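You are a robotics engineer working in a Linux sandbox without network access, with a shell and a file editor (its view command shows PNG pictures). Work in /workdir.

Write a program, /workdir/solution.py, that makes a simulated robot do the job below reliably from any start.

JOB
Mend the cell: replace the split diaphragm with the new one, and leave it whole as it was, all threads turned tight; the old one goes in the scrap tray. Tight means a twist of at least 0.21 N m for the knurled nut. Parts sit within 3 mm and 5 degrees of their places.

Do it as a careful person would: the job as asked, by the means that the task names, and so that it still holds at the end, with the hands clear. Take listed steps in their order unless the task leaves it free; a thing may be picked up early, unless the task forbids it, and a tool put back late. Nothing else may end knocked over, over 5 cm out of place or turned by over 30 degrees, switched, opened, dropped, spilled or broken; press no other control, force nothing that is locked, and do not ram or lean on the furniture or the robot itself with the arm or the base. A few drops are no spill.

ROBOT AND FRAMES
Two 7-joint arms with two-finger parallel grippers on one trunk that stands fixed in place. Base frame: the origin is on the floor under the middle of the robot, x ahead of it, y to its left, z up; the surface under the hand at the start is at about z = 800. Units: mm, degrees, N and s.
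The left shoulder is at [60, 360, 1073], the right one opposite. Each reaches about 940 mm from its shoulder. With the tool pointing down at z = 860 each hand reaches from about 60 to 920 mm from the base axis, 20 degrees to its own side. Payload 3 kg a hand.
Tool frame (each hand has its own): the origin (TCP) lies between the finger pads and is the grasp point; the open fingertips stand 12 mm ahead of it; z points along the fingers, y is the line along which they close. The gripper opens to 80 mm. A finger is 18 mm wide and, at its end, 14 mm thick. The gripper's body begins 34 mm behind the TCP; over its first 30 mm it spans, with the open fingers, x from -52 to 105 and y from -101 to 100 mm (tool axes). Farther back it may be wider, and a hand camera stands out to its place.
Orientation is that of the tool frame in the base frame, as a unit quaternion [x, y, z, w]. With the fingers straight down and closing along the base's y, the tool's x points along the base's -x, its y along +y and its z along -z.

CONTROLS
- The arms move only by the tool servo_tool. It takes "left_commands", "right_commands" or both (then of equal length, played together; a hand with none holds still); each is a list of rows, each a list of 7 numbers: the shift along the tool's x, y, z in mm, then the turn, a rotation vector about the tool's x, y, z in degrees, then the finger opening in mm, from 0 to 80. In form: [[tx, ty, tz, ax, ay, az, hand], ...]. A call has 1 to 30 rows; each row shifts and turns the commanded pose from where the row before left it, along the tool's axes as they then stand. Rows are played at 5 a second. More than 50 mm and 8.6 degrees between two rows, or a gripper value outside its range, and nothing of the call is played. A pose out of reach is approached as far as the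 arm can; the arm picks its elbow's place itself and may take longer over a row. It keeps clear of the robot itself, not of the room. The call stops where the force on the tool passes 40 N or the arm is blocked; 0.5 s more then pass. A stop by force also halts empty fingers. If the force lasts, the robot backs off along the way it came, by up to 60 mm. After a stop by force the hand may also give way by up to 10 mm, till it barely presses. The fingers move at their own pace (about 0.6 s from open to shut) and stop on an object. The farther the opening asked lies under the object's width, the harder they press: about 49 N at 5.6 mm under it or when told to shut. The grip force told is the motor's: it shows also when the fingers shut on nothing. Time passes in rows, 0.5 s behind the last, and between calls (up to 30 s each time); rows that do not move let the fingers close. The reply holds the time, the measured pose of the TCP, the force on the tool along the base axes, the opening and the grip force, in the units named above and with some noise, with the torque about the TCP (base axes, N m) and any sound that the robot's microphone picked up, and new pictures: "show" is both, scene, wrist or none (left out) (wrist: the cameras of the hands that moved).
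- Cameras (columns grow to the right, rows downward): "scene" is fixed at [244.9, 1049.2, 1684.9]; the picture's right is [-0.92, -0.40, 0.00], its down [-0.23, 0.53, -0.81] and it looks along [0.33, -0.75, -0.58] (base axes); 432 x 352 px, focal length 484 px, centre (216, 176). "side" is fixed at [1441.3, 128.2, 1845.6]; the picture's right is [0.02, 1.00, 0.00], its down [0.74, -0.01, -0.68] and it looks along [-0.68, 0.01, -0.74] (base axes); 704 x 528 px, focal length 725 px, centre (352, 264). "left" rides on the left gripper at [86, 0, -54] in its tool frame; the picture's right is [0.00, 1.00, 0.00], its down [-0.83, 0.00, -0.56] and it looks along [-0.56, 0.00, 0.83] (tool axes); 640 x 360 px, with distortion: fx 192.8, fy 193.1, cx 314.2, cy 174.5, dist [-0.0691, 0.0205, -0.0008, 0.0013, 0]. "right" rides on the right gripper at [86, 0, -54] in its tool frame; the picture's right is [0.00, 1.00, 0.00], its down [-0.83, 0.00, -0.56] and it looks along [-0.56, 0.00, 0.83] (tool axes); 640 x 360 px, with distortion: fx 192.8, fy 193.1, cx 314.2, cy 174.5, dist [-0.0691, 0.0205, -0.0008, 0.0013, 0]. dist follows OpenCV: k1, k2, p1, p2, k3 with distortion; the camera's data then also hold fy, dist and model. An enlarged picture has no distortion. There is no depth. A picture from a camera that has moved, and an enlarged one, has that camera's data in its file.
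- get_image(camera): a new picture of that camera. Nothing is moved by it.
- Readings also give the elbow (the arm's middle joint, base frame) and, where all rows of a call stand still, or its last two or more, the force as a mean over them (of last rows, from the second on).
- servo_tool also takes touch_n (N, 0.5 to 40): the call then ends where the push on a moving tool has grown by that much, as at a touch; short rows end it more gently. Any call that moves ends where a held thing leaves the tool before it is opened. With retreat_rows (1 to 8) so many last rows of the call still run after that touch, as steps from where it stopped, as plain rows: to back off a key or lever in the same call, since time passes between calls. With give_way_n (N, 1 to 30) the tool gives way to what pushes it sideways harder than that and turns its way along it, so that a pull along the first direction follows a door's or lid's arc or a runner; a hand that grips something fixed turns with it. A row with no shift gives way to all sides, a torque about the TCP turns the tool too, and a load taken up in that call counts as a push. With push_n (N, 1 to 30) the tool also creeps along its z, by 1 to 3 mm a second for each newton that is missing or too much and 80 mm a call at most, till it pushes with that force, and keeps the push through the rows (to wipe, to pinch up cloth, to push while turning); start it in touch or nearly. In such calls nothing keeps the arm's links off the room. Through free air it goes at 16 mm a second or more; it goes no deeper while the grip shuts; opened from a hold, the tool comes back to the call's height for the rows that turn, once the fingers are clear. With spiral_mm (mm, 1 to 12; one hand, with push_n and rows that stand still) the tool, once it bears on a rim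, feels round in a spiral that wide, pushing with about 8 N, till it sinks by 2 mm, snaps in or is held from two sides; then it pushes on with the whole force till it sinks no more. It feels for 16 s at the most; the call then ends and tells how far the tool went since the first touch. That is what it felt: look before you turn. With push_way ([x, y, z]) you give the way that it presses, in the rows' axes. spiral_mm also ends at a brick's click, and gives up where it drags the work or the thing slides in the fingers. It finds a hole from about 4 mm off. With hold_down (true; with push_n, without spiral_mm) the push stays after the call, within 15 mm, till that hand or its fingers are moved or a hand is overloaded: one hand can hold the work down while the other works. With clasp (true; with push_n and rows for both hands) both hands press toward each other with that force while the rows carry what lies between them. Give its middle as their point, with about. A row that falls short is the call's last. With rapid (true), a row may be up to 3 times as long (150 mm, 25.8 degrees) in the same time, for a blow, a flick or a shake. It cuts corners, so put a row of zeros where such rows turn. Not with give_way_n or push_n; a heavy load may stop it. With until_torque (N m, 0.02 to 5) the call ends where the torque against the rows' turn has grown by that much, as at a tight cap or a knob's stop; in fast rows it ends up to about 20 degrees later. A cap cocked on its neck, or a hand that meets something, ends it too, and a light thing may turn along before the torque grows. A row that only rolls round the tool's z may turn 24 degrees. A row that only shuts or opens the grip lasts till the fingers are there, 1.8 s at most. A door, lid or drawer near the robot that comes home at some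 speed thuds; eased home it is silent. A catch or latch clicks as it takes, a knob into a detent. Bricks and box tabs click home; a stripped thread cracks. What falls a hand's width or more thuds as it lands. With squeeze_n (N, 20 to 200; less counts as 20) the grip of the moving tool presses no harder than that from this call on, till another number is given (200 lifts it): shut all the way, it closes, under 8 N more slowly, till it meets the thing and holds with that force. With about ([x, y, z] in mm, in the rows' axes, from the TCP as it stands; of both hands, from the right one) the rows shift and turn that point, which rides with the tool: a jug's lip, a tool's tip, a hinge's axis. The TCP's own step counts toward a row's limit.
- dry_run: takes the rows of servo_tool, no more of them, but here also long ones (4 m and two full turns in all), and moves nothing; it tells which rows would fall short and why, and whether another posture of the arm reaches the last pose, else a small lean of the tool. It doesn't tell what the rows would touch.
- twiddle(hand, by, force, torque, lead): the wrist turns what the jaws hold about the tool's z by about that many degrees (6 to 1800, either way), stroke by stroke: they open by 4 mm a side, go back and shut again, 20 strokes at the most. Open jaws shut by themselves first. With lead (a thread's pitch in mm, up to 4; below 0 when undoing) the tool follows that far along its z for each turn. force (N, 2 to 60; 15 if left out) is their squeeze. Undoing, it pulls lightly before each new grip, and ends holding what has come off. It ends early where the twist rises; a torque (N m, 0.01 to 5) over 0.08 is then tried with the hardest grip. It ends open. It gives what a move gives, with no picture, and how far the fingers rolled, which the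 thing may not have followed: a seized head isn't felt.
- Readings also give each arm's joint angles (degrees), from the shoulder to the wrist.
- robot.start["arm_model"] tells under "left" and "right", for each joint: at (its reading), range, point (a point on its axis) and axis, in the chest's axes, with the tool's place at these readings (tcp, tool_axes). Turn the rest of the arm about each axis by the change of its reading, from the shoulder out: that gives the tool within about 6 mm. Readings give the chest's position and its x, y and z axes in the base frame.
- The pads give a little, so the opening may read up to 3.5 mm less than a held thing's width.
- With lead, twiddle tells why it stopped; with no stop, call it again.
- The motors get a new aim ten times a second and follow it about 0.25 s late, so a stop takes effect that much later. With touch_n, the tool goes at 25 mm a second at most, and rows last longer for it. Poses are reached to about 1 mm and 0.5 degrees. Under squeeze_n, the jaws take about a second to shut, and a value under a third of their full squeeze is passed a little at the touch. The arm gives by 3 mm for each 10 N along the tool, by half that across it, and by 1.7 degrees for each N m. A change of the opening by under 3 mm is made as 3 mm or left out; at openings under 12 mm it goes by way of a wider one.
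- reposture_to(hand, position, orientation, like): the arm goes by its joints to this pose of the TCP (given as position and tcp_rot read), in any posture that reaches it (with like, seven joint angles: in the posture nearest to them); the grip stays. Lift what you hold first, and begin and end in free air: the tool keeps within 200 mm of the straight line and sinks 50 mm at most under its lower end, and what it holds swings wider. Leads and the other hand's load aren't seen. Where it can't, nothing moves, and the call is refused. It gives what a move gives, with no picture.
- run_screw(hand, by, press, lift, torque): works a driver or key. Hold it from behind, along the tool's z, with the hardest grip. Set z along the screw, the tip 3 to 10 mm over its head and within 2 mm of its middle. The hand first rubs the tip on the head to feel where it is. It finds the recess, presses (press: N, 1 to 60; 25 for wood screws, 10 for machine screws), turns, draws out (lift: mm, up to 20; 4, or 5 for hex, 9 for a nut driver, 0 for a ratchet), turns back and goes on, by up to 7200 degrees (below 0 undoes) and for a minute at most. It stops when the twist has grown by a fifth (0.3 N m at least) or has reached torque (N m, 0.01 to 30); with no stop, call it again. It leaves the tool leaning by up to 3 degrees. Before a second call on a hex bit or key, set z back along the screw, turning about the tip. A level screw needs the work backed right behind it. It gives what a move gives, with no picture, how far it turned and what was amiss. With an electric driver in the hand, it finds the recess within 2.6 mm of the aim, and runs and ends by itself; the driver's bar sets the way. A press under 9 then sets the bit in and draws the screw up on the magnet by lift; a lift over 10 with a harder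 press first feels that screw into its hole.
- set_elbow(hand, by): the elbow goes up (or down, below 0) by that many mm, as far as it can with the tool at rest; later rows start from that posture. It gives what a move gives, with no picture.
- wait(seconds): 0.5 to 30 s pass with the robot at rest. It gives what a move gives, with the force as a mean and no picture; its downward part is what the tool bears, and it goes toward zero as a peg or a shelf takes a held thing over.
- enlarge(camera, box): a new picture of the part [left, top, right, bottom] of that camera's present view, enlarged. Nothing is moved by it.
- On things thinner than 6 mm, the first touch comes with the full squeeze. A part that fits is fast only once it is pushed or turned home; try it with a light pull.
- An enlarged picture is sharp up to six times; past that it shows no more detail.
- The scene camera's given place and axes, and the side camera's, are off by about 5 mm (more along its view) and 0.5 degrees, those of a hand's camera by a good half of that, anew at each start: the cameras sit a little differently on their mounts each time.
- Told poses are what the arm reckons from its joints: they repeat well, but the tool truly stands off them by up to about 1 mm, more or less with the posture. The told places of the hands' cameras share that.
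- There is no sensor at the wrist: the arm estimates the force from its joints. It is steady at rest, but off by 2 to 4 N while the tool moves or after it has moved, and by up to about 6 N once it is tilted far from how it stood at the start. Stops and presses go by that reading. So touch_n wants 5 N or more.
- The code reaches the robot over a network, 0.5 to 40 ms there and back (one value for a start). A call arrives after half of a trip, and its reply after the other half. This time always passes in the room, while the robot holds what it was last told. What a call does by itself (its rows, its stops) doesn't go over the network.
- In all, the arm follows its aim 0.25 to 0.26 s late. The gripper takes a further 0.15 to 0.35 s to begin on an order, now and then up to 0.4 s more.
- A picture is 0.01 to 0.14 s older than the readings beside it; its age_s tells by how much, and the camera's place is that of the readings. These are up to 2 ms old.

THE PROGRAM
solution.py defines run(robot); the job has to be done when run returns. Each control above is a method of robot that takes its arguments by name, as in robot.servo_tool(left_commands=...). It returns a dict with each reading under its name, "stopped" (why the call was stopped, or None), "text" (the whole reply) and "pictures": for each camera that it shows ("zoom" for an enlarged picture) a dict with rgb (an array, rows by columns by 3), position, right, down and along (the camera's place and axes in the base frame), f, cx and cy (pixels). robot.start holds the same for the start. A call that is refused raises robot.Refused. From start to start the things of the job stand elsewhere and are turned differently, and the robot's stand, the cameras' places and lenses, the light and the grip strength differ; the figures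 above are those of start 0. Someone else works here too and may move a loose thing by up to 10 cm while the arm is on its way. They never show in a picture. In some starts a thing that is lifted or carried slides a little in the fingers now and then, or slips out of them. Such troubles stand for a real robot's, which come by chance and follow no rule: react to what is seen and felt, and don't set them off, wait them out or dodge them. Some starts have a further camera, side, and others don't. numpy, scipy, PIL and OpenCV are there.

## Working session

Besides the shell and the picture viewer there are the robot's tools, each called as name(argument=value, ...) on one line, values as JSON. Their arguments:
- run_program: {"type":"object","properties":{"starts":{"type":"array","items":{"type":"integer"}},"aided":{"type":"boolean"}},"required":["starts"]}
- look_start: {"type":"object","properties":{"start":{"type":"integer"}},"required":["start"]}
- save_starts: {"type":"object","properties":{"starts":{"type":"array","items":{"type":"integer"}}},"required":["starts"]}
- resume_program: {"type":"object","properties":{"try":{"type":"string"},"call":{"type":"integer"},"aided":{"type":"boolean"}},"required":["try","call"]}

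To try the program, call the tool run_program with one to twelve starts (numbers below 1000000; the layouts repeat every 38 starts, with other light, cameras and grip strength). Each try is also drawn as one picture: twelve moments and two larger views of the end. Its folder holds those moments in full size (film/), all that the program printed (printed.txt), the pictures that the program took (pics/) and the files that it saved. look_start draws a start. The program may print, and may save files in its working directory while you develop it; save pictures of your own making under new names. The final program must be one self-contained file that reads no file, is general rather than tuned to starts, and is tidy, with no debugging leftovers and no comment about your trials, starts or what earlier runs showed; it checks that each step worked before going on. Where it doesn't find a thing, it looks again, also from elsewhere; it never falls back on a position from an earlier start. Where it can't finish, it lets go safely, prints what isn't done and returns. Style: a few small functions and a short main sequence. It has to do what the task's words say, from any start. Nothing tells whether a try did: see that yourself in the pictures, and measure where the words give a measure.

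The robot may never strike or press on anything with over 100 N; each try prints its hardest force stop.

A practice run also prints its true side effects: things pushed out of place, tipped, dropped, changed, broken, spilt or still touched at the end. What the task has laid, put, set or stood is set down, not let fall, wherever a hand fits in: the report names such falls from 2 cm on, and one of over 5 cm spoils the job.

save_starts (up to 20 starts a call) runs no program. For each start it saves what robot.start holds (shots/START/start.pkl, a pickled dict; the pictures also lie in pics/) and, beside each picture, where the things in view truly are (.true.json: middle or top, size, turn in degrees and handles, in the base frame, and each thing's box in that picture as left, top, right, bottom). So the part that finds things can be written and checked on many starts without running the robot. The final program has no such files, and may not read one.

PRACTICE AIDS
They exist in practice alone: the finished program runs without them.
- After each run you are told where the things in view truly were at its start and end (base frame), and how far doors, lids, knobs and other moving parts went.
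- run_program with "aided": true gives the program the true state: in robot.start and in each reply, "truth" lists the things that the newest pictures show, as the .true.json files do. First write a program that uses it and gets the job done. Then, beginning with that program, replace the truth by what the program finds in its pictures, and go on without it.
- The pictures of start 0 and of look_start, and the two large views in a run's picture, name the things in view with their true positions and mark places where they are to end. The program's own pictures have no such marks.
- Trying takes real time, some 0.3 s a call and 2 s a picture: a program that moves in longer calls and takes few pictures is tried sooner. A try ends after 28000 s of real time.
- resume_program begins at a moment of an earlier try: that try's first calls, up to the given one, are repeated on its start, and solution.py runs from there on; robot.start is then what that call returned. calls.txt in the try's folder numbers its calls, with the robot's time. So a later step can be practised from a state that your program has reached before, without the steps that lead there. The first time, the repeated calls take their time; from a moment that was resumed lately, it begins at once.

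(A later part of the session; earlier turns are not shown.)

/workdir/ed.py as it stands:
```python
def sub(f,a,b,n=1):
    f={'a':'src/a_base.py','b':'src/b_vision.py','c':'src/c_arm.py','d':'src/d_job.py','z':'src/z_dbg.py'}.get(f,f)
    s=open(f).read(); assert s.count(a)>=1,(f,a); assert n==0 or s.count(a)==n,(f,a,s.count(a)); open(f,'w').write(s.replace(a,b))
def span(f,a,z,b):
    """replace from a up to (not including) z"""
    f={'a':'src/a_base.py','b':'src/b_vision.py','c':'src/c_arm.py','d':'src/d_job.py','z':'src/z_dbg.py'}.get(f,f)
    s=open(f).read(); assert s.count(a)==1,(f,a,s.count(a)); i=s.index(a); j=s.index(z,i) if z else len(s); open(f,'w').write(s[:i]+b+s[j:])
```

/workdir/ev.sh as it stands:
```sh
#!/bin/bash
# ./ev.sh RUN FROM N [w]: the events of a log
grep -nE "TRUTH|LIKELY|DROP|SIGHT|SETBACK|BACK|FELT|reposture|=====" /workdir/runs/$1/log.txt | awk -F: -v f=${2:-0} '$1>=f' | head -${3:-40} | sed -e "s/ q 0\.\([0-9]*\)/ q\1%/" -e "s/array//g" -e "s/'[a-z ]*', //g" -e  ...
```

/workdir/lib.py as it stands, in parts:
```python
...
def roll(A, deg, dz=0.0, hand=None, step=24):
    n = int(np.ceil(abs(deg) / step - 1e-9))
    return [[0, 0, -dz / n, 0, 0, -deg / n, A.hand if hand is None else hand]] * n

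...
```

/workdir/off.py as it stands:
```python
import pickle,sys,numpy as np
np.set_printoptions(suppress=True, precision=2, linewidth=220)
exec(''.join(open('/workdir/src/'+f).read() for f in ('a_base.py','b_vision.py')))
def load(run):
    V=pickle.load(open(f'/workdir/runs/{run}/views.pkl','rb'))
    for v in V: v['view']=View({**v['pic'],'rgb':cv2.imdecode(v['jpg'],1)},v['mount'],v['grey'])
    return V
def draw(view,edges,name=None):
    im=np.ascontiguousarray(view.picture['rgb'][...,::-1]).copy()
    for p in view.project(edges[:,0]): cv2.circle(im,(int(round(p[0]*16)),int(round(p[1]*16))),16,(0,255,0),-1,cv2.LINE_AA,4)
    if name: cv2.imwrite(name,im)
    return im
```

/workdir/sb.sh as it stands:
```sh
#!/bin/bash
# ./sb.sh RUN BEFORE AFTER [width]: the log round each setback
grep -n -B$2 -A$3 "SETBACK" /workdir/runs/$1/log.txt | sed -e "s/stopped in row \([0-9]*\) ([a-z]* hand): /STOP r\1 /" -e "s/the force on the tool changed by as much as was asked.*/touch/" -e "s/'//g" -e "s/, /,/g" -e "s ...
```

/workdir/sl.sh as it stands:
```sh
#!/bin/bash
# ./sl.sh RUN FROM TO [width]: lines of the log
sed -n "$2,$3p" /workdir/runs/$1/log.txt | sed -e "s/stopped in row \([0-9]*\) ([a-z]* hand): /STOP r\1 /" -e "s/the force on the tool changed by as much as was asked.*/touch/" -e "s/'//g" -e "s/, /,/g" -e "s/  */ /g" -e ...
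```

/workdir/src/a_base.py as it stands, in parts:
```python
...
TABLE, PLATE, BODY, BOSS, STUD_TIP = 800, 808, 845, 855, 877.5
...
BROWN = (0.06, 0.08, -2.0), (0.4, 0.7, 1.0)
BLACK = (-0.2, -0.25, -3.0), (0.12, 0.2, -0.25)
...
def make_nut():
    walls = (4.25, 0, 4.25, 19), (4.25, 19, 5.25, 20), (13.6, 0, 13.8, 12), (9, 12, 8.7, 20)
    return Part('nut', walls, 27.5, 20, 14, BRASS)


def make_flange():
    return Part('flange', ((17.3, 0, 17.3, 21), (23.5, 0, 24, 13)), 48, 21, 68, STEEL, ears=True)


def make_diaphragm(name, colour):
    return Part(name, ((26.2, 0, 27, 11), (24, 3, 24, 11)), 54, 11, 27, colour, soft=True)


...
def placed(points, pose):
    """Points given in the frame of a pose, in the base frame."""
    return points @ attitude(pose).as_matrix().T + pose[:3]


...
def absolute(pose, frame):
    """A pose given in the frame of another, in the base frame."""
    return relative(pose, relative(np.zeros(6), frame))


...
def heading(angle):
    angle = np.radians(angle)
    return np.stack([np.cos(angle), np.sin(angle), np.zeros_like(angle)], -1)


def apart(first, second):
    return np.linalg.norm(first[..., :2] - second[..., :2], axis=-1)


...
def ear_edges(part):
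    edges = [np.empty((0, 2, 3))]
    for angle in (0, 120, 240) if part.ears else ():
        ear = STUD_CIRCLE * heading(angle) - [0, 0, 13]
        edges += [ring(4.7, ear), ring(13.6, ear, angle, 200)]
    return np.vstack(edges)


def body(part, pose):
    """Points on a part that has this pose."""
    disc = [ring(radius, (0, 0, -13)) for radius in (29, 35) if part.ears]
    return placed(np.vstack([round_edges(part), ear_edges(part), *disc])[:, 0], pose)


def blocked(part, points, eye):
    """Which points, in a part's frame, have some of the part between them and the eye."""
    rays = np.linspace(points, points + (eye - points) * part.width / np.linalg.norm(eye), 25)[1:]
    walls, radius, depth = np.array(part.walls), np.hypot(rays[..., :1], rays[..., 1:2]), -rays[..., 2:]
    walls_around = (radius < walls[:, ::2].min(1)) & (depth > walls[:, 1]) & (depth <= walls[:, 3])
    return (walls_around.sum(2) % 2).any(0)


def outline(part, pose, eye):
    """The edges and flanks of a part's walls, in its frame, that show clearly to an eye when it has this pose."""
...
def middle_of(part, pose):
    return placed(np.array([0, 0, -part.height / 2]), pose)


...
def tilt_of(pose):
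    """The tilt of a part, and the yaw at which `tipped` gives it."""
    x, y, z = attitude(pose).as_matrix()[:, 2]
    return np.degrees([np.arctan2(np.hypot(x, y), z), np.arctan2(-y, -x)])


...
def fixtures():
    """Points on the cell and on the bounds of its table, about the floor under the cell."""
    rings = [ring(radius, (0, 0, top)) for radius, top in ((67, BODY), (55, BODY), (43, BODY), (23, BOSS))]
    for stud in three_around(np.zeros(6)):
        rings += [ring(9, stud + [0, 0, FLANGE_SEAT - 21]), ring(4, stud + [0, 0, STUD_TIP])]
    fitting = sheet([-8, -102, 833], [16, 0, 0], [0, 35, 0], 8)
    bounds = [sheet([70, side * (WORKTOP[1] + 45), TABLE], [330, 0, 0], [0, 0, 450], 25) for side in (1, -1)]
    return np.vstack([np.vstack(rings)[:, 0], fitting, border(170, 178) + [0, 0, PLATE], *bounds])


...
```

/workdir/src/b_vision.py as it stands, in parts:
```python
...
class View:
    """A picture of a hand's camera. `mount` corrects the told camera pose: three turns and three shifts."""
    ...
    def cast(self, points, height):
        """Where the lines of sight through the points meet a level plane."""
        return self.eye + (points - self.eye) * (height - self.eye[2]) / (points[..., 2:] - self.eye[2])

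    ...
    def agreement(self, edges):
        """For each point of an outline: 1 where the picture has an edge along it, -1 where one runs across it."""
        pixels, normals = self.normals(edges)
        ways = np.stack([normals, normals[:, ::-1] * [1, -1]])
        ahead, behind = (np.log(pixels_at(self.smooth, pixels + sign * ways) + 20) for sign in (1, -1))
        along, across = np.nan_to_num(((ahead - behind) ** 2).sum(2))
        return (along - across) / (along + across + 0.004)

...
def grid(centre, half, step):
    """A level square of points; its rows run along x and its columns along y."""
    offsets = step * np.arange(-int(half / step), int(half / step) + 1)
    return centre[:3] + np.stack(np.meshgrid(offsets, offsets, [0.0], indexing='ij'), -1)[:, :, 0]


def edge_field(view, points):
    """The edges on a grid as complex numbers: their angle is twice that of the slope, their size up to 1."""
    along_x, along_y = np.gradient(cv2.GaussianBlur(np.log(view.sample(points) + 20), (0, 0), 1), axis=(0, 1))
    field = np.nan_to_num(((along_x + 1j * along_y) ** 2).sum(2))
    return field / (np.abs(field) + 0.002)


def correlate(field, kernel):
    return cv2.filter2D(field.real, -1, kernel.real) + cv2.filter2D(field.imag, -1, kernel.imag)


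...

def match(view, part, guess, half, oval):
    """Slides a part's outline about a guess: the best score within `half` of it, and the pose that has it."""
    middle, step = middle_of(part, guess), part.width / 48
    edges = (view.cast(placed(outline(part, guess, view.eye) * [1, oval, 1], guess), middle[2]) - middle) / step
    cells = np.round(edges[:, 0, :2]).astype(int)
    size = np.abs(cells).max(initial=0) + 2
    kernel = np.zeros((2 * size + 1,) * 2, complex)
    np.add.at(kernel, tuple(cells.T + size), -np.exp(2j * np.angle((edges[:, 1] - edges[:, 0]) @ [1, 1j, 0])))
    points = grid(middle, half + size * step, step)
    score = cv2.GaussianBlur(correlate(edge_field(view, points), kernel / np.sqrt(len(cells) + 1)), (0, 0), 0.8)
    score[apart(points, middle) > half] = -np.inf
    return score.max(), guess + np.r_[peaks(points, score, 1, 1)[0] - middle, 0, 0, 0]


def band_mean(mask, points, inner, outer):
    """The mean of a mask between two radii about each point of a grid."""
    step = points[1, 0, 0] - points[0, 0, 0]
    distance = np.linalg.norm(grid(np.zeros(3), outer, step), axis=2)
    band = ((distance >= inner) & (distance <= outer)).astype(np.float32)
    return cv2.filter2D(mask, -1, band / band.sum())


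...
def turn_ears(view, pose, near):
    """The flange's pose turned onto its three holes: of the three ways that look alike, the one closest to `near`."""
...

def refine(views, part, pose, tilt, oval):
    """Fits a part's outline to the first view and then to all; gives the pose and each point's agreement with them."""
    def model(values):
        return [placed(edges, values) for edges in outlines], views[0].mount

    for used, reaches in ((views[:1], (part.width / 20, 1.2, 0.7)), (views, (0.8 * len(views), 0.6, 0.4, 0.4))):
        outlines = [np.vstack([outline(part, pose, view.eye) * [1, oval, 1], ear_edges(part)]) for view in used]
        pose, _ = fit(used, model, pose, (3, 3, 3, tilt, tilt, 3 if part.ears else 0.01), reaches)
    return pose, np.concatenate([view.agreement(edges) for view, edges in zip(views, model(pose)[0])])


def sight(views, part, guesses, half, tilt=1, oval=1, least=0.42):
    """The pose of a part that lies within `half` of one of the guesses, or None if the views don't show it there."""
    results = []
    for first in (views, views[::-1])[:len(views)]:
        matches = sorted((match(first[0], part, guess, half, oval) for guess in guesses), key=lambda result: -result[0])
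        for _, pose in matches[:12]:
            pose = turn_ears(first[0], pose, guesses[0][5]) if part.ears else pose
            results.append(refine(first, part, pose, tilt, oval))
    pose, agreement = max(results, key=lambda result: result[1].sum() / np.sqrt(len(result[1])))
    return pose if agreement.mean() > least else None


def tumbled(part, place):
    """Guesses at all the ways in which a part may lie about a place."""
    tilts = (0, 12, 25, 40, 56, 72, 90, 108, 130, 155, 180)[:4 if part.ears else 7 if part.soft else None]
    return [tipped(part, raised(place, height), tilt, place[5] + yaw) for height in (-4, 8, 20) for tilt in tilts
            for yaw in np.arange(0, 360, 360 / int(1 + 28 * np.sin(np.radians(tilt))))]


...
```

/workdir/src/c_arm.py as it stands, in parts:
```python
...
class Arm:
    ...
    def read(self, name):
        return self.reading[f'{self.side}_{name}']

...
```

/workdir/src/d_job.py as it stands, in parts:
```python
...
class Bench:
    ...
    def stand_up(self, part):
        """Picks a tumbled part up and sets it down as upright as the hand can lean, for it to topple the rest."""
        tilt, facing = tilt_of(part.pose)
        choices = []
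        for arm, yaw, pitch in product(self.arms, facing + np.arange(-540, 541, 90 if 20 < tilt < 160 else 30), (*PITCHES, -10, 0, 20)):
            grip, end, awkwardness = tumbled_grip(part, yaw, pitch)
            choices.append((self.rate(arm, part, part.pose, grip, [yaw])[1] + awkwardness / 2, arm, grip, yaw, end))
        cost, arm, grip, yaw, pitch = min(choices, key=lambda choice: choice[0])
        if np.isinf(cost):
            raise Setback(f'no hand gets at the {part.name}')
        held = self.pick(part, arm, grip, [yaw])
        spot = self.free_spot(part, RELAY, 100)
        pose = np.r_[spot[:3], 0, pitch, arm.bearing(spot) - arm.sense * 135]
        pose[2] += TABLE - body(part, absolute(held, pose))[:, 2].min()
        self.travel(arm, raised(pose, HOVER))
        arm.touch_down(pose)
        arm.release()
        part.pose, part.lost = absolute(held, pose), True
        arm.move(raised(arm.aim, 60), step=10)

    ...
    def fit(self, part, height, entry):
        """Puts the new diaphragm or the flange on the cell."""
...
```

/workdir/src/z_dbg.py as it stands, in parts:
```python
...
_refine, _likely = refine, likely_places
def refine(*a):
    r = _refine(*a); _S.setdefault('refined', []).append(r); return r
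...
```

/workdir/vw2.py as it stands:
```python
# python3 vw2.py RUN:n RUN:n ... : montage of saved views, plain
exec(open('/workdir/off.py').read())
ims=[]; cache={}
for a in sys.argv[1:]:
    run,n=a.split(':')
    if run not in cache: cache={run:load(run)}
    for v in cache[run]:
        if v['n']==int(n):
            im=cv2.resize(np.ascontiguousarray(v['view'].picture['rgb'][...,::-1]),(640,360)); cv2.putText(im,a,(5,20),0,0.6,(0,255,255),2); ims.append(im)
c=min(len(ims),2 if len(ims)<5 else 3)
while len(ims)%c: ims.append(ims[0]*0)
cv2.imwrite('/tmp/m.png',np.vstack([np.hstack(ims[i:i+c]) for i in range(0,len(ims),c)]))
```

```bash
cd /workdir && ./ev.sh 023_start14 0 400 | sed -n '/fit the new/,$p' | head -34; echo; ./ev.sh 023_start29 0 400 | sed -n '/DROP/,$p' | head -50
```

```text
219: 430 ===== fit the new diaphragm call 211
222: 434 SIGHT #214 new diaphragm 1 near [511 -9 810] -> OK mid [511 -10 805] tilt [1 161] yaw 245 q97% e8 []
229: 448 SIGHT #221 new diaphragm 1 near [650 248 893] -> OK mid [649 248 887] tilt [1 176] yaw 1 q85% e7 []
231: 452 SIGHT #223 new diaphragm 1 near [670 418 846] -> OK mid [669 418 840] tilt [0 177] yaw 35 q95% e8 []
236: 459 SIGHT #228 new diaphragm 1 near [670 418 811] -> OK mid [670 418 805] tilt [1 -132] yaw 35 q89% e7 []
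237: 459 SETBACK the new diaphragm sat badly in the fingers
240: 462 SIGHT #231 new diaphragm 1 near [670 418 810] -> OK mid [669 418 805] tilt [1 -132] yaw 35 q93% e8 []
247: 474 SIGHT #238 new diaphragm 1 near [650 248 893] -> OK mid [649 248 888] tilt [1 -176] yaw 1 q87% e7 []
255: 485 SIGHT #246 new diaphragm 1 near [650 248 858] -> OK mid [650 248 852] tilt [1 173] yaw 1 q83% e7 []
261: 493 FELT [650 248 858] -0 [650 248 857 0 0 1]
262: 493 SIGHT #252 new diaphragm 1 near [650 248 857] -> OK mid [650 248 852] tilt [1 177] yaw 1 q83% e7 []
263: 493 ===== fit the flange call 252
266: 498 SIGHT #255 flange 1 near [579 498 821] -> OK mid [579 498 810] tilt [0 134] yaw 13 q85% e16 []
273: 511 SIGHT #262 flange 1 near [650 248 914] -> OK mid [649 248 902] tilt [0 146] yaw 5 q77% e14 []
280: 520 SIGHT #269 flange 1 near [650 248 879] -> OK mid [650 248 868] tilt [0 149] yaw 5 q61% e12 []
281: 520 ===== screw a nut on call 269
284: 524 SIGHT #272 nut 1 near [588 389 821] -> OK mid [588 388 810] tilt [0 79] yaw -27 q87% e10 []
291: 535 DROP nut at [26 38 933]
294: 537 SETBACK the nut slipped out of the fingers
298: 542 TRUTH []
299: 542 LIKELY #284 nut [[716,305,810],[678,302,865],[654,158,810]]
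302: 548 SIGHT #288 nut 2 near [716 305 816] -> OK mid [711 304 817] tilt [179 9] yaw 52 q72% e15 rival 154 9 []
303: 548 SETBACK no hand gets at the nut
304: 548 SETBACK no hand gets at the nut
305: 548 SETBACK no hand gets at the nut
306: 548 SETBACK no hand gets at the nut
307: 548 SETBACK no hand gets at the nut
308: 548 SETBACK no hand gets at the nut

72: 149 DROP nut at [-89 150 912]
75: 151 SETBACK the nut slipped out of the fingers
79: 156 TRUTH [[663,323,810],0,[725,128,876],0,[726,221,876],0]
80: 156 LIKELY #78 nut [[663,323,810],[1164,623,810],[1194,623,810]]
83: 162 SIGHT #82 nut 2 near [663 323 816] -> OK mid [663 323 809] tilt [0 156] yaw 231 q89% e14 rival 28 7 [[663,323,810],0]
84: 162 ===== undo a nut call 82
121: 250 ===== lay the nut aside call 118
123: 252 DROP nut at [-64 64 916]
126: 253 SETBACK the nut slipped out of the fingers
130: 259 TRUTH [[663,323,810],0,[725,128,876],0,[687,281,813],90]
131: 259 LIKELY #125 nut [[687,285,810],[1203,575,810],[759,81,810]]
134: 264 SIGHT #129 nut 2 near [687 285 816] -> OK mid [687 281 813] tilt [90 -114] yaw 248 q77% e14 rival 153 5 [[687,281,813],90]
135: 264 ===== undo a nut call 129
172: 351 ===== lay the nut aside call 165
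174: 355 DROP nut at [-140 99 874]
177: 356 SETBACK the nut slipped out of the fingers
181: 362 TRUTH [[663,323,810],0,[624,274,812],59,[687,281,813],90]
182: 362 LIKELY #172 nut [[617,278,810],[762,80,810],[704,119,865]]
185: 368 SIGHT #176 nut 2 near [617 278 816] -> NONE mid [626 273 805] tilt [177 -55] yaw -9 q27% e6 rival 153 4 [[624,274,812],59]
188: 383 SIGHT #180 nut 2 near [762 80 816] -> NONE mid [743 87 820] tilt [128 -8] yaw -9 q18% e4 rival 74 3 []
191: 399 SIGHT #184 nut 2 near [704 119 871] -> NONE mid [725 128 859] tilt [8 18] yaw -9 q40% e6 rival 33 4 []
193: 413 TRUTH [[663,323,810],0,[624,274,812],59,[687,281,813],90]
194: 413 LIKELY #186 nut [[761,101,810],[1179,-269,810],[1196,458,810]]
197: 420 SIGHT #190 nut 2 near [761 101 816] -> NONE mid [760 82 829] tilt [88 168] yaw 165 q19% e4 rival 87 3 []
201: 442 SIGHT #195 nut 2 near [1179 -269 816] -> NONE mid [1166 -287 806] tilt [114 81] yaw 71 q22% e4 rival 90 2 []
205: 469 SIGHT #200 nut 2 near [1196 458 816] -> NONE mid [1184 466 805] tilt [65 -86] yaw 271 q17% e3 rival 66 2 []
207: 485 TRUTH [[663,323,810],0,[624,274,812],59,[687,281,813],90]
208: 485 LIKELY #202 nut [[1209,443,810],[1224,572,810],[1208,546,810]]
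211: 493 SIGHT #206 nut 2 near [1209 443 816] -> NONE mid [1199 440 830] tilt [66 99] yaw 98 q17% e3 rival 65 2 []
214: 513 SIGHT #210 nut 2 near [1224 572 816] -> NONE mid [1235 584 805] tilt [66 103] yaw 85 q28% e5 rival 115 2 []
217: 539 SIGHT #214 nut 2 near [1208 546 816] -> NONE mid [1187 552 807] tilt [65 -82] yaw 271 q13% e2 rival 115 1 []
219: 562 TRUTH [[663,323,810],0,[624,274,812],59,[687,281,813],90]
220: 562 LIKELY #216 nut [[1070,-152,810],[1229,542,810],[1205,287,810]]
226: 579 SIGHT #223 nut 2 near [1070 -152 816] -> NONE mid [1051 -140 830] tilt [90 91] yaw 91 q22% e3 rival 90 3 []
230: 603 SIGHT #228 nut 2 near [1229 542 816] -> NONE mid [1227 562 828] tilt [114 -78] yaw 269 q19% e4 rival 65 1 []
233: 629 SIGHT #232 nut 2 near [1205 287 816] -> NONE mid [1214 285 829] tilt [71 -103] yaw 245 q19% e3 rival 115 2 []
235: 654 TRUTH [[663,323,810],0,[624,274,812],59,[687,281,813],90]
236: 654 LIKELY #234 nut [[1190,-159,810],[1200,482,810],[1185,-230,810]]
239: 661 SIGHT #238 nut 2 near [1190 -159 816] -> NONE mid [1171 -148 805] tilt [131 54] yaw 57 q17% e3 rival 70 2 []
242: 690 SIGHT #242 nut 2 near [1200 482 816] -> NONE mid [1194 479 831] tilt [66 99] yaw 98 q17% e3 rival 114 2 []
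245: 719 SIGHT #246 nut 2 near [1185 -230 816] -> NONE mid [1191 -209 818] tilt [66 101] yaw 96 q11% e2 rival 55 1 []
248: 746 TRUTH [[663,323,810],0,[624,274,812],59,[687,281,813],90]
249: 746 LIKELY #249 nut [[1130,-170,810],[1190,335,810],[1143,627,810]]
252: 755 SIGHT #253 nut 2 near [1130 -170 816] -> NONE mid [1111 -175 805] tilt [81 73] yaw 78 q25% e4 rival 90 3 []
256: 780 SIGHT #258 nut 2 near [1190 335 816] -> NONE mid [1206 330 826] tilt [66 92] yaw 111 q28% e5 rival 115 3 []
259: 805 SIGHT #262 nut 2 near [1143 627 816] -> NONE mid [1142 649 805] tilt [70 -77] yaw 285 q19% e3 rival 110 3 []
261: 826 TRUTH [[663,323,810],0,[624,274,812],59,[687,281,813],90]
262: 826 LIKELY #264 nut [[1208,383,810],[1208,353,810],[1211,593,810]]
265: 834 SIGHT #268 nut 2 near [1208 383 816] -> NONE mid [1198 391 806] tilt [65 -90] yaw 271 q18% e3 rival 114 2 []
268: 858 SIGHT #272 nut 2 near [1208 353 816] -> NONE mid [1192 363 814] tilt [65 -91] yaw 271 q18% e3 rival 115 2 []
```

```bash
cd /workdir && python3 vw2.py 023_start14:286 023_start14:288 023_start29:174 023_start29:176 023_start29:172 023_start29:206; ./ev.sh 023_start30 0 400 | sed -n '/lift the flange/,$p' | grep -v "NONE.*\[\]$" | head -50; ./sb.sh 023_start30 3 6 200| tail -10;  grep -B4 -m1 REFUSED runs/023_start30/log.txt | cut -c1-260
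```

```text
169: 341 ===== lift the flange off call 165
172: 345 SIGHT #168 flange 1 near [725 82 879] -> OK mid [725 82 868] tilt [0 167] yaw -6 q65% e12 [[738,80,869],0]
179: 356 DROP flange at [-54 104 917]
182: 358 SETBACK the flange slipped out of the fingers
186: 363 TRUTH [[648,142,837],31]
187: 363 LIKELY #180 flange [[599,67,810],[657,88,865],[699,134,865]]
198: 391 TRUTH [[648,142,837],31]
199: 391 LIKELY #194 flange [[1058,499,810],[653,64,865],[675,40,865]]
211: 431 TRUTH [[648,142,837],31]
212: 431 LIKELY #209 flange [[614,47,810],[1169,-157,810],[674,64,865]]
226: 475 TRUTH [[648,142,837],31]
227: 475 LIKELY #226 flange [[633,146,810],[722,140,865],[1026,-138,810]]
230: 481 SIGHT #230 flange 2 near [633 146 817] -> OK mid [639 148 830] tilt [31 -37] yaw -36 q80% e21 rival 10 9 [[648,142,837],31]
233: 487 SIGHT #233 flange 1 near [634 152 839] -> OK mid [638 148 830] tilt [32 -36] yaw -36 q72% e13 [[648,142,837],31]
248: 515 TRUTH [[459,-10,810],0]
249: 515 LIKELY #248 flange [[465,-7,810],[588,55,810],[657,41,865]]
253: 522 SIGHT #253 flange 2 near [465 -7 817] -> OK mid [472 -9 810] tilt [0 15] yaw -177 q84% e22 rival 38 9 [[459,-10,810],0]
256: 527 SIGHT #256 flange 1 near [472 -9 820] -> OK mid [471 -9 810] tilt [0 150] yaw -177 q86% e16 [[459,-10,810],0]
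263: 537 DROP flange at [-236 -45 880]
266: 539 SETBACK the flange slipped out of the fingers
270: 545 TRUTH [[470,21,810],0]
271: 545 LIKELY #268 flange [[483,22,810],[587,58,810],[648,101,865]]
274: 551 SIGHT #272 flange 2 near [483 22 817] -> NONE mid [482 22 805] tilt [9 -172] yaw -174 q45% e12 rival 28 9 [[470,21,810],0]
283: 574 TRUTH [[470,21,810],0]
284: 574 LIKELY #283 flange [[1055,499,810],[653,65,865],[605,62,810]]
296: 615 TRUTH [[470,21,810],0]
297: 615 LIKELY #298 flange [[677,55,865],[708,32,865],[1169,-136,810]]
312: 660 TRUTH [[470,21,810],0]
313: 660 LIKELY #316 flange [[681,119,865],[722,140,865],[1025,-139,810]]
327: 705 TRUTH [[470,21,810],0]
328: 705 LIKELY #333 flange [[1140,478,810],[1205,-111,810],[914,29,810]]
343: 758 TRUTH [[470,21,810],0]
344: 758 LIKELY #351 flange [[926,122,810],[1179,-214,810],[684,-364,810]]
362: 815 TRUTH [[470,21,810],0]
363: 815 LIKELY #372 flange [[705,-333,810],[1107,325,810],[1109,-136,810]]
378: 864 SETBACK the flange is nowhere to be seen
383: 878 TRUTH [[470,21,810],0]
384: 878 LIKELY #394 flange [[477,23,810],[588,58,810],[660,46,865]]
389: 886 SIGHT #400 flange 2 near [477 23 817] -> NONE mid [478 18 804] tilt [11 10] yaw -168 q47% e12 rival 19 9 [[470,21,810],0]
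398: 909 TRUTH [[470,21,810],0]
399: 909 LIKELY #411 flange [[1058,502,810],[653,65,865],[656,97,865]]
411: 948 TRUTH [[470,21,810],0]
412: 948 LIKELY #426 flange [[609,61,810],[714,31,865],[675,59,865]]
423: 976 TRUTH [[470,21,810],0]
424: 976 LIKELY #440 flange [[683,119,865],[722,140,865],[1025,-139,810]]
438:1022 TRUTH [[470,21,810],0]
439:1022 LIKELY #457 flange [[1140,476,810],[1203,-111,810],[920,32,810]]
455:1076 TRUTH [[470,21,810],0]
456:1076 LIKELY #476 flange [[1163,-204,810],[924,124,810],[1056,-163,810]]
473:1136 TRUTH [[470,21,810],0]
513-1231.1 DROP split diaphragm at [ -56.26 -325.67 852.4 ]
514-1231.8 #538 r 1 {} p [669.0,-243.2,864.4] F [0.1,0.8,-1.5] o 60.5 0.0 j [23,29,-13,112,10,41,-42] 
515-1233.2 #539 r 1 {} p [669.0,-243.3,864.5] F [0.0,0.9,-1.4] o 45.3 0.0 j [23,29,-13,112,10,41,-42] 
516:1233.2 SETBACK the split diaphragm slipped out of the fingers
517-1233.9 #540 l 1 {} p [380.1,504.6,1129.3] F [-1.9,-0.2,1.6] o 80.1 0.1 j [-20,-38,-3,145,-2,73,-22] 
518-1235.0 #541 r 1 {} p [669.0,-243.3,864.4] F [0.1,0.9,-1.4] o 80.1 0.1 j [23,29,-13,112,10,41,-42] 
519-1239.8 #542 r 21 {} p [379.9,-504.0,1128.8] F [-0.6,0.6,-0.3] o 80.1 0.1 j [4,-41,-23,145,-15,75,-10] 
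520-1245.2 #543 l 24 {} p [541.1,-212.9,1100.4] F [-1.9,-1.5,0.8] o 80.1 0.1 j [30,46,38,53,-27,88,60] 
521-1245.2 TRUTH [(new diaph,[607.0,58.0,805.0],0),(split dia,[668.0,-244.0,809.0],0)]
522-1245.2 LIKELY #544 split diaphragm [array([ 671.26,-243.13, 805.5 ]),array([665.26,154.37,805.5 ]),array([774.76, 5.87,805.5 ])]
1332.0   #583 r 1 {'squeeze_n': 45} p [420.5, -127.8, 814.4] F [-0.7, 0.2, 1.3] T [-0.28, -0.03, -0.02] o 45.8 3.5 j [-80, -28, 122, 146, 54, 30, -38]  
1334.3   #584 r 9 {'touch_n': 20} p [420.8, -128.4, 848.9] F [0.4, 0.9, -1.7] T [-0.42, 0.08, -0.1] o 45.8 3.3 j [-70, -24, 110, 148, 46, 32, -32]  
1335.9   #585 set_elbow r p [420.9, -128.9, 848.6] F [-0.3, 0.7, -0.6] T [-0.28, 0.0, -0.14] j [-103, -9, 138, 151, 14, 23, -10]
1338.0   #586 r 8 {} p [420.2, -129.0, 1100.5] F [0.8, 0.7, -1.6] T [-0.36, 0.12, 0.09] o 45.8 3.1 j [-105, 28, 142, 137, -18, 67, 15]  
1338.0 REFUSED reposture_to {'hand': 'right', 'position': [379.992, -504.0251999999999, 1130.0], 'orientation': [0.0, 1.0, 0.0, 6.123233995736766e-17], 'like': [15.7, -12.9, 7.6, 122.9, 1.8, 69.9, 22.5]} it found no way there; nothing moved
```

View /tmp/m.png

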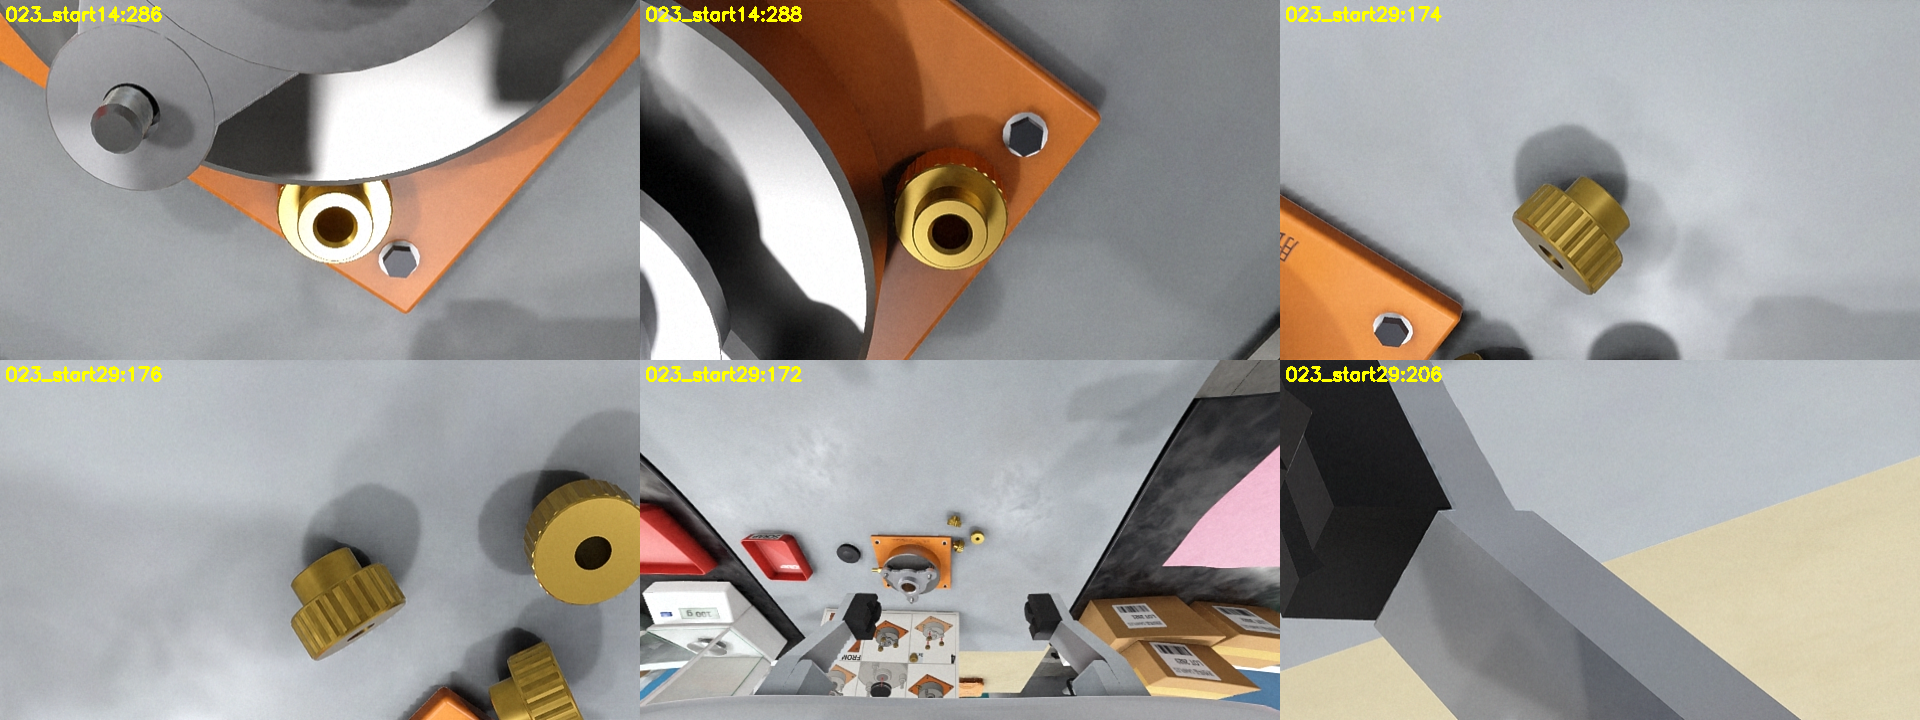

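```bash
cd /workdir && ./sl.sh 023_start30 523 565 165; echo; ./ev.sh 023_start34 0 400 | sed -n '/scrap the/,/fit the new/p'
```

```text
1246.7 #545 set_elbow l p [541.2,-212.8,1100.7] F [-1.3,-0.3,1.6] j [34,44,30,53,-21,87,58]
1252.2 #546 l 24 {} p [380.6,503.6,1127.9] F [-2.5,-1.0,0.7] o 80.1 0.0 j [-10,-39,-12,145,-8,73,-17] 
1256.5 #547 r 19 {} p [673.1,-244.7,935.6] F [0.1,-0.4,-1.5] o 80.1 0.1 j [27,23,-17,110,9,49,-51] 
1259.1 #549 r 10 {rapid: True} p [671.5,-242.6,935.5] F [-0.4,1.0,-0.9] o 80.1 0.1 j [40,25,-31,110,17,50,34] 
1259.1 SIGHT #550 split diaphragm 2 near [ 671.26 -243.13 807. ] -> OK mid [ 668.86 -241.64 810.95] tilt [ 12. -124.] yaw 227 q80% e9 rival 28 8.0 [(split dia,[668.0
1264.9 #551 set_elbow r p [671.6,-242.8,935.6] F [0.2,1.7,-0.7] j [25,22,-15,110,8,48,40]
1267.8 #552 r 12 {rapid: True} p [668.6,-241.6,880.5] F [1.4,0.7,-1.0] o 80.1 0.0 j [12,26,-1,112,0,42,-45] 
1269.0 #553 r 1 {} p [668.6,-241.6,880.6] F [1.5,0.8,-1.0] o 68.0 0.1 j [12,26,-1,112,0,42,-45] 
1269.0 SIGHT #554 split diaphragm 1 near [ 669.49 -240.7 816.33] -> OK mid [ 669.63 -241.73 811.24] tilt [ 11. -121.] yaw 227 q72% e6 [(split dia,[668.0,-244.0,809.0
1271.8 #555 r 11 {touch_n: 8} p [669.4,-241.8,831.9] F [-1.0,2.4,0.1] o 68.0 0.0 j [12,32,-1,111,0,37,-45] 
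1273.0 #556 r 3 {touch_n: 8} p [669.4,-242.0,825.8] F [-0.7,1.8,2.1] o 68.0 0.0 j [12,33,0,111,0,36,-45] 
1273.9 #557 r 2 {touch_n: 8} p [669.6,-241.6,820.0] F [-1.3,0.2,-1.1] o 68.0 0.0 j [12,33,0,111,0,35,-45] 
1275.0 #558 r 1 {squeeze_n: 45} p [669.7,-241.6,820.5] F [-0.5,0.7,0.3] o 46.0 2.5 j [12,33,0,111,0,35,-45] 
1277.4 #559 r 9 {touch_n: 20} p [669.3,-241.6,855.7] F [-0.5,0.1,-3.2] o 46.0 2.9 j [11,29,0,112,0,39,-45] 
1281.6 #560 r 17 {rapid: True} p [420.1,-129.8,850.3] F [-1.4,0.5,0.7] o 46.0 3.1 j [3,9,27,145,7,36,-144] 
1283.5 #561 r 7 {touch_n: 6} p [420.0,-129.9,823.9] F [1.1,0.5,-0.2] o 46.0 3.5 j [4,14,26,145,4,31,-142] 
1285.5 #562 r 8 {touch_n: 6} p [420.4,-129.8,814.9] F [-0.1,0.7,1.0] o 45.8 3.5 j [4,15,25,145,3,30,-141] STOP r7 touch
1286.6 #563 r 1 {} p [420.4,-129.8,814.9] F [0.0,0.7,1.1] o 62.7 0.1 j [4,15,25,145,3,30,-141] 
1288.7 #564 r 8 {} p [420.1,-129.8,874.8] F [-0.3,-0.1,-2.1] o 62.7 0.1 j [2,5,28,145,9,39,-145] 
1289.5 #565 l 1 {} p [380.4,503.5,1127.8] F [-1.1,-0.9,1.0] o 80.1 0.0 j [-10,-39,-12,145,-8,73,-17] 
1290.4 #566 r 1 {} p [420.0,-129.8,874.7] F [-0.2,-0.1,-2.1] o 79.9 0.0 j [2,5,28,145,9,39,-145] 
1295.2 #567 r 21 {rapid: True} p [380.7,-504.1,1130.7] F [-0.7,0.7,-0.2] o 79.9 0.0 j [-52,-41,23,144,15,75,-39] 
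1299.9 #568 l 21 {} p [318.3,-130.1,1099.9] F [-1.9,-2.0,1.0] o 80.1 0.1 j [8,0,54,114,0,66,62] 
1299.9 TRUTH [(new diaph,[607.0,58.0,805.0],0),(split dia,[420.0,-130.0,805.0],0)]
1299.9 LIKELY #569 split diaphragm [array([ 420.76,-129.13, 805.5 ]),array([ 989.26,-129.13, 805.5 ]),array([659.26,155.87,805.5 ])]
1301.2 #570 set_elbow l p [318.6,-130.0,1100.0] F [-1.8,-1.9,1.1] j [8,0,54,114,0,66,62]
1304.2 #571 l 12 {} p [420.6,-128.3,934.5] F [-2.8,-0.2,1.1] o 80.1 0.1 j [12,27,45,113,-24,50,61] 
1305.8 #573 set_elbow l p [420.6,-128.8,935.2] F [-2.0,-0.1,1.9] j [43,20,12,114,-5,47,48]
1308.6 #574 l 11 {rapid: True} p [421.1,-129.6,935.3] F [-1.8,-1.2,0.6] o 80.1 0.1 j [33,21,22,113,-11,48,-38] 
1308.6 SIGHT #575 split diaphragm 2 near [ 420.76 -129.13 807. ] -> OK mid [ 420.72 -129.34 805.73] tilt [ 0. 62.] yaw 39 q90% e11 rival 60 6.6 [(split dia,[420.0,-1
1319.8 #576 l 25 {} p [381.2,505.3,1127.9] F [-0.8,-1.3,1.1] o 80.1 0.0 j [-11,-38,-11,145,-7,73,-18] 
1324.5 #577 r 21 {} p [420.8,-128.4,874.6] F [0.8,0.5,0.5] o 79.9 0.0 j [-60,-23,99,148,41,35,-29] 
1325.7 #578 r 1 {} p [420.6,-129.5,874.8] F [1.5,1.3,-0.8] o 67.8 0.1 j [-60,-22,98,149,41,35,-29] 
1325.7 SIGHT #579 split diaphragm 1 near [ 420.71 -129.36 811.23] -> OK mid [ 420.34 -129.02 805.41] tilt [ 1. -150.] yaw 39 q91% e7 [(split dia,[420.0,-130.0,805.0]
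1328.5 #580 r 11 {touch_n: 8} p [420.8,-129.0,826.7] F [1.3,1.3,0.3] o 67.8 0.0 j [-77,-26,118,147,51,30,-36] 
1329.7 #581 r 3 {touch_n: 8} p [420.2,-129.6,817.5] F [-1.1,0.6,0.3] o 67.8 0.1 j [-79,-28,120,146,54,30,-38] 
1330.6 #582 r 2 {touch_n: 8} p [420.4,-128.9,814.1] F [0.1,0.8,0.5] o 67.8 0.0 j [-80,-28,122,146,54,30,-38] 
1332.0 #583 r 1 {squeeze_n: 45} p [420.5,-127.8,814.4] F [-0.7,0.2,1.3] o 45.8 3.5 j [-80,-28,122,146,54,30,-38] 
1334.3 #584 r 9 {touch_n: 20} p [420.8,-128.4,848.9] F [0.4,0.9,-1.7] o 45.8 3.3 j [-70,-24,110,148,46,32,-32] 
1335.9 #585 set_elbow r p [420.9,-128.9,848.6] F [-0.3,0.7,-0.6] j [-103,-9,138,151,14,23,-10]
1338.0 #586 r 8 {} p [420.2,-129.0,1100.5] F [0.8,0.7,-1.6] o 45.8 3.1 j [-105,28,142,137,-18,67,15] 
1338.0 REFUSED reposture_to {hand: right,position: [379.992,-504.0251999999999,1130.0],orientation: [0.0,1.0,0.0,6.123233995736766e-17],like: [15.7,-12.9,7.6,122.9,1
1339.1 #588 set_elbow r p [420.1,-128.5,1100.3] F [-0.4,0.6,-1.2] j [-112,26,149,137,-14,66,12]

218: 427 ===== scrap the split diaphragm call 207
221: 432 SIGHT #210 split diaphragm 1 near [648 213 858] -> OK mid [649 213 852] tilt [1 -137] yaw 1 q83% e7 []
229: 447 DROP split diaphragm at [-84 -297 920]
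232: 449 SETBACK the split diaphragm slipped out of the fingers
236: 454 TRUTH []
237: 454 LIKELY #224 split diaphragm [[564,-80,805],[582,275,805],[701,146,805]]
240: 460 SIGHT #228 split diaphragm 2 near [564 -80 807] -> OK mid [563 -80 809] tilt [1 154] yaw 241 q88% e10 rival 26 8 []
244: 475 SIGHT #232 split diaphragm 1 near [563 -80 815] -> OK mid [564 -79 809] tilt [0 -69] yaw 241 q93% e8 []
252: 490 SIGHT #241 split diaphragm 1 near [563 -83 849] -> OK mid [563 -83 843] tilt [1 134] yaw 5 q89% e7 []
257: 496 SIGHT #246 split diaphragm 1 near [563 -83 814] -> OK mid [561 -79 809] tilt [1 -142] yaw 5 q88% e7 []
259: 499 ===== fit the new diaphragm call 248
```

```bash
cd /workdir && ./ev.sh 023_start37 0 400 | sed -n '/lift the fl/,$p' | grep -v "NONE.*\[\]$" | grep -v LIKELY
```

```text
215: 384 ===== lift the flange off call 211
218: 389 SIGHT #214 flange 1 near [732 -3 879] -> OK mid [732 -2 868] tilt [1 -147] yaw -6 q60% e11 [[745,-4,869],0]
225: 400 DROP flange at [-100 160 917]
228: 402 SETBACK the flange slipped out of the fingers
232: 407 TRUTH [[665,126,824],15]
236: 413 SIGHT #230 flange 2 near [667 124 817] -> OK mid [652 127 827] tilt [16 148] yaw -10 q83% e22 rival 11 9 [[665,126,824],15]
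239: 420 SIGHT #233 flange 1 near [654 126 837] -> OK mid [652 128 827] tilt [16 146] yaw -10 q80% e15 [[665,126,824],15]
253: 446 TRUTH [[458,-5,810],0]
259: 453 SIGHT #253 flange 2 near [465 -0 817] -> OK mid [471 -0 805] tilt [11 141] yaw -159 q57% e15 rival 38 6 [[458,-5,810],0]
264: 467 SIGHT #258 flange 1 near [472 -1 815] -> OK mid [470 0 805] tilt [10 138] yaw -159 q43% e8 [[458,-5,810],0]
267: 471 SETBACK something is in the way of the flange
268: 471 ===== scrap the split diaphragm call 260
271: 476 SIGHT #263 split diaphragm 1 near [732 -3 858] -> OK mid [732 -2 852] tilt [1 -138] yaw -6 q91% e8 [[732,-3,852],0]
278: 488 DROP split diaphragm at [-18 -213 990]
281: 490 SETBACK the split diaphragm slipped out of the fingers
287: 503 TRUTH [[604,-85,805],0,[660,-106,827],90]
302: 554 TRUTH [[604,-85,805],0,[660,-106,827],90]
315: 598 SIGHT #309 split diaphragm 2 near [654 -88 807] -> OK mid [659 -106 825] tilt [90 -65] yaw 291 q78% e10 rival 88 9 [[660,-106,827],90]
319: 615 SIGHT #313 split diaphragm 1 near [657 -101 825] -> OK mid [659 -105 827] tilt [90 -65] yaw 291 q81% e5 [[660,-106,827],90]
325: 622 SETBACK the fingers missed the split diaphragm
330: 634 TRUTH [[604,-85,805],0,[660,-106,827],90]
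345: 684 TRUTH [[604,-85,805],0,[660,-106,827],90]
356: 721 SIGHT #352 split diaphragm 2 near [657 -99 807] -> OK mid [659 -105 826] tilt [90 115] yaw 477 q93% e11 rival 90 10 [[660,-106,827],90]
361: 740 SIGHT #357 split diaphragm 1 near [662 -110 826] -> OK mid [660 -104 826] tilt [91 115] yaw 477 q87% e7 [[660,-106,827],90]
368: 752 DROP split diaphragm at [-247 -146 880]
371: 754 SETBACK the split diaphragm slipped out of the fingers
377: 766 TRUTH [[604,-85,805],0,[402,-112,805],180]
382: 773 SIGHT #376 split diaphragm 2 near [400 -112 807] -> OK mid [404 -112 800] tilt [7 156] yaw 455 q84% e10 rival 44 9 [[402,-112,805],180]
388: 791 SIGHT #382 split diaphragm 1 near [404 -112 805] -> OK mid [407 -110 797] tilt [7 154] yaw 455 q67% e5 [[402,-112,805],180]
391: 795 SETBACK something is in the way of the split diaphragm
394: 799 SIGHT #387 split diaphragm 1 near [407 -111 803] -> OK mid [411 -116 794] tilt [8 159] yaw 455 q72% e6 [[402,-112,805],180]
395: 799 SETBACK the split diaphragm has moved
398: 802 SIGHT #390 split diaphragm 1 near [412 -116 799] -> OK mid [410 -116 795] tilt [8 160] yaw 455 q68% e6 [[402,-112,805],180]
400: 804 SETBACK something is in the way of the split diaphragm
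403: 809 SIGHT #394 split diaphragm 1 near [410 -116 800] -> OK mid [403 -104 793] tilt [7 161] yaw 455 q74% e6 [[402,-112,805],180]
404: 809 SETBACK the split diaphragm has moved
```

```bash
cd /workdir && cat > mkset.py <<'E'
# two-view sightings, with the truth
exec(open('/workdir/off.py').read())
import glob,os
S=[]
for r in sorted(glob.glob('runs/01[6-9]_*')+glob.glob('runs/0[2-9]*_*')):
    if not os.path.exists(r+'/views.pkl'): continue
    run=os.path.basename(r); V={v['n']:v for v in pickle.load(open(r+'/views.pkl','rb'))}; neg=0
    for v in V.values():
        for s in v['sights']:
            if len(s)!=7 or not isinstance(s[1],list) or len(s[1])!=2 or not v['truth']: continue
            name,ns,guesses,a,k,res,best=s; place=v['near']
            tr=[t for n in ns for t in V[n]['truth'] or [] if 'centre' in t and name.split()[0] in t['name'] and apart(np.array(t['centre']),place)<(40 if name=='flange' else 26)]
            if not tr:
                neg+=1
                if neg>8: continue
            S.append(dict(run=run,ns=ns,name=name,place=place,truth=tr[0] if tr else None,best=best,views=[{k:V[n][k] for k in ('pic','jpg','mount','grey')} for n in ns]))
pickle.dump(S,open('/tmp/two.pkl','wb'))
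from collections import Counter
print(Counter((s['name'],s['truth'] is not None) for s in S))
E
python3 mkset.py
cat > two.py <<'E'
# python3 two.py [neg] : replays two-view sightings
exec(open('/workdir/off.py').read())
import time,multiprocessing as mp
cv2.setNumThreads(1)
def mk(name): return {'nut':make_nut(),'flange':make_flange()}.get(name) or make_diaphragm(name,BLACK if 'new' in name else BROWN)
S=[s for s in pickle.load(open('/tmp/two.pkl','rb')) if (s['truth'] is None)==('neg' in sys.argv) and (len(sys.argv)<3 or sys.argv[2] in s['name'])]
_refine=refine; R=[]
def refine(*a):
    r=_refine(*a); R.append(r); return r
def one(i):
    s=S[i]; part=mk(s['name']); R.clear(); t0=time.time()
    views=[View({**v['pic'],'rgb':cv2.imdecode(v['jpg'],1)},v['mount'],v['grey']) for v in s['views']]
    p=sight(views,part,tumbled(part,s['place']),22,tilt=8,least=-1)
    if p is None: return i,None,0,0
    return i,p,next(a.mean() for q,a in R if q is p),time.time()-t0
bad=0; T=[]; Q=[]
for i,p,q,t in mp.Pool(2).imap(one,range(len(S))):
    s=S[i]; part=mk(s['name']); T.append(t)
    if s['truth'] is None:
        Q.append(q)
        if q>0.42: print('ghost',s['run'],s['ns'],s['name'],middle_of(part,p),tilt_of(p)[0].round(),'%.2f'%q)
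        continue
    c,tilt=np.array(s['truth']['centre']),s['truth']['tilt']
    def err(p):
        cs=[placed(np.r_[13.5*heading(a)[:2],-10.5],p) for a in (0,120,240)] if part.ears else [middle_of(part,p)]
        t=tilt_of(p)[0]
        return min(np.linalg.norm(x-c) for x in cs), min(abs(t-tilt),abs(180-t-tilt) if part.soft else 999)
    e=err(p) if p is not None else (99,99); e0=err(s['best'][0]); Q.append(q)
    if e[0]>2.5 or e[1]>4 or q<0.6: bad+=1; print(i,s['run'],s['ns'],s['name'],c,tilt,'err %.1f %.0f q %.2f'%(*e,q),' was %.1f %.0f q %.2f'%(*e0,s['best'][1]))
print(len(S),'bad',bad,'time %.1f'%np.mean(T),np.percentile(Q,[0,5,25,50,95,100]))
E
cat > /tmp/e.py <<'E'
from ed import *
span('b', "def match(", "def band_mean", '''def outline_score(view, points, edges, middle):
    """How well an outline fits when its middle is slid to each point of a grid."""
    edges = (view.cast(edges, middle[2]) - middle) / (points[1, 0, 0] - points[0, 0, 0])
    cells = np.round(edges[:, 0, :2]).astype(int)
    size = np.abs(cells).max(initial=0) + 2
    kernel = np.zeros((2 * size + 1,) * 2, complex)
    np.add.at(kernel, tuple(cells.T + size), -np.exp(2j * np.angle((edges[:, 1] - edges[:, 0]) @ [1, 1j, 0])))
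    return cv2.GaussianBlur(correlate(edge_field(view, points), kernel / np.sqrt(len(cells) + 1)), (0, 0), 0.8)


def match(views, part, guess, half, oval):
    """Slides a part about a guess, with two views also up and down: the best score within `half`, and its pose."""
    middle, step = middle_of(part, guess), part.width / 48
    points, results = grid(middle, half + 0.7 * part.width, step), []
    outside = apart(points, middle) > half
    scores = [outline_score(view, points, placed(outline(part, guess, view.eye) * [1, oval, 1], guess), middle)
              for view in views]
    for rise in np.outer(np.arange(-6, 7, 1.5) if len(views) > 1 else 0, [0, 0, 1]):
        shifts = [np.round((middle - view.cast(middle + rise, middle[2]))[:2] / step).astype(int) for view in views]
        total = np.where(outside, -np.inf, sum(np.roll(score, shift, (0, 1)) for score, shift in zip(scores, shifts)))
        results.append((total.max(), guess + np.r_[points.reshape(-1, 3)[total.argmax()] + rise - middle, 0, 0, 0]))
    return max(results, key=lambda result: result[0])


''')
span('b', "def refine(", "def tumbled(", '''def refine(views, part, pose, tilt, oval):
    """Fits a part's outline to the views, coarsely and then finely; gives the pose and each point's agreement."""
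    def model(values):
        return [placed(edges, values) for edges in outlines], views[0].mount

    for reaches in ((part.width / 20, 1.2, 0.7), (0.8, 0.6, 0.4, 0.4)):
        outlines = [np.vstack([outline(part, pose, view.eye) * [1, oval, 1], ear_edges(part)]) for view in views]
        pose, _ = fit(views, model, pose, (3, 3, 3, tilt, tilt, 3 if part.ears else 0.01), reaches)
    return pose, np.concatenate([view.agreement(edges) for view, edges in zip(views, model(pose)[0])])


def sight(views, part, guesses, half, tilt=1, oval=1, least=0.42):
    """The pose of a part that lies within `half` of one of the guesses, or None if the views don't show it there."""
    matches = sorted((match(views, part, guess, half, oval) for guess in guesses), key=lambda result: -result[0])
    poses = [turn_ears(views[0], pose, guesses[0][5]) if part.ears else pose for _, pose in matches[:16]]
    results = sorted((refine(views, part, pose, tilt, oval) for pose in poses),
                     key=lambda result: -result[1].sum() / np.sqrt(len(result[1])))
    return next((pose for pose, agreement in results if agreement.mean() > least and lowest(part, pose) > TABLE - 3), None)


''')
sub('a', "def blocked(", '''def lowest(part, pose):
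    return body(part, pose)[:, 2].min()


def blocked(''')
sub('d', "body(part, absolute(held, pose))[:, 2].min()", "lowest(part, absolute(held, pose))")
sub('a', "((67, BODY), (55, BODY), (43, BODY), (23, BOSS))", "((67, BODY), (23, BOSS))")
E
PYTHONPATH=. python3 /tmp/e.py; OMP_NUM_THREADS=1 timeout 570 python3 two.py
```

```text
Counter({('nut', True): 140, ('new diaphragm', True): 53, ('nut', False): 45, ('flange', False): 22, ('flange', True): 20, ('split diaphragm', False): 8, ('split diaphragm', True): 7})
```

```bash
cd /workdir && OMP_NUM_THREADS=1 OPENBLAS_NUM_THREADS=1 timeout 500 python3 -u two.py pos flange
```

```text
4 022_start7 [292, 294] flange [621. 350. 810.] 0 err 99.0 99 q 0.00  was 6.6 9 q 0.59
8 023_start1 [326, 329] flange [453.  22. 810.] 0 err 99.0 99 q 0.00  was 2.9 6 q 0.63
9 023_start20 [222, 224] flange [761. 234. 869.] 0 err 7.6 9 q 0.55  was 7.4 8 q 0.56
10 023_start3 [253, 255] flange [598. 276. 810.] 0 err 99.0 99 q 0.00  was 1.3 0 q 0.80
12 023_start3 [295, 297] flange [430. -20. 810.] 0 err 99.0 99 q 0.00  was 0.7 0 q 0.84
19 023_start37 [250, 253] flange [458.  -5. 810.] 0 err 99.0 99 q 0.00  was 3.5 11 q 0.57
20 bad 6 time 1.9 [0.   0.   0.41 0.83 0.85 0.86]
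```

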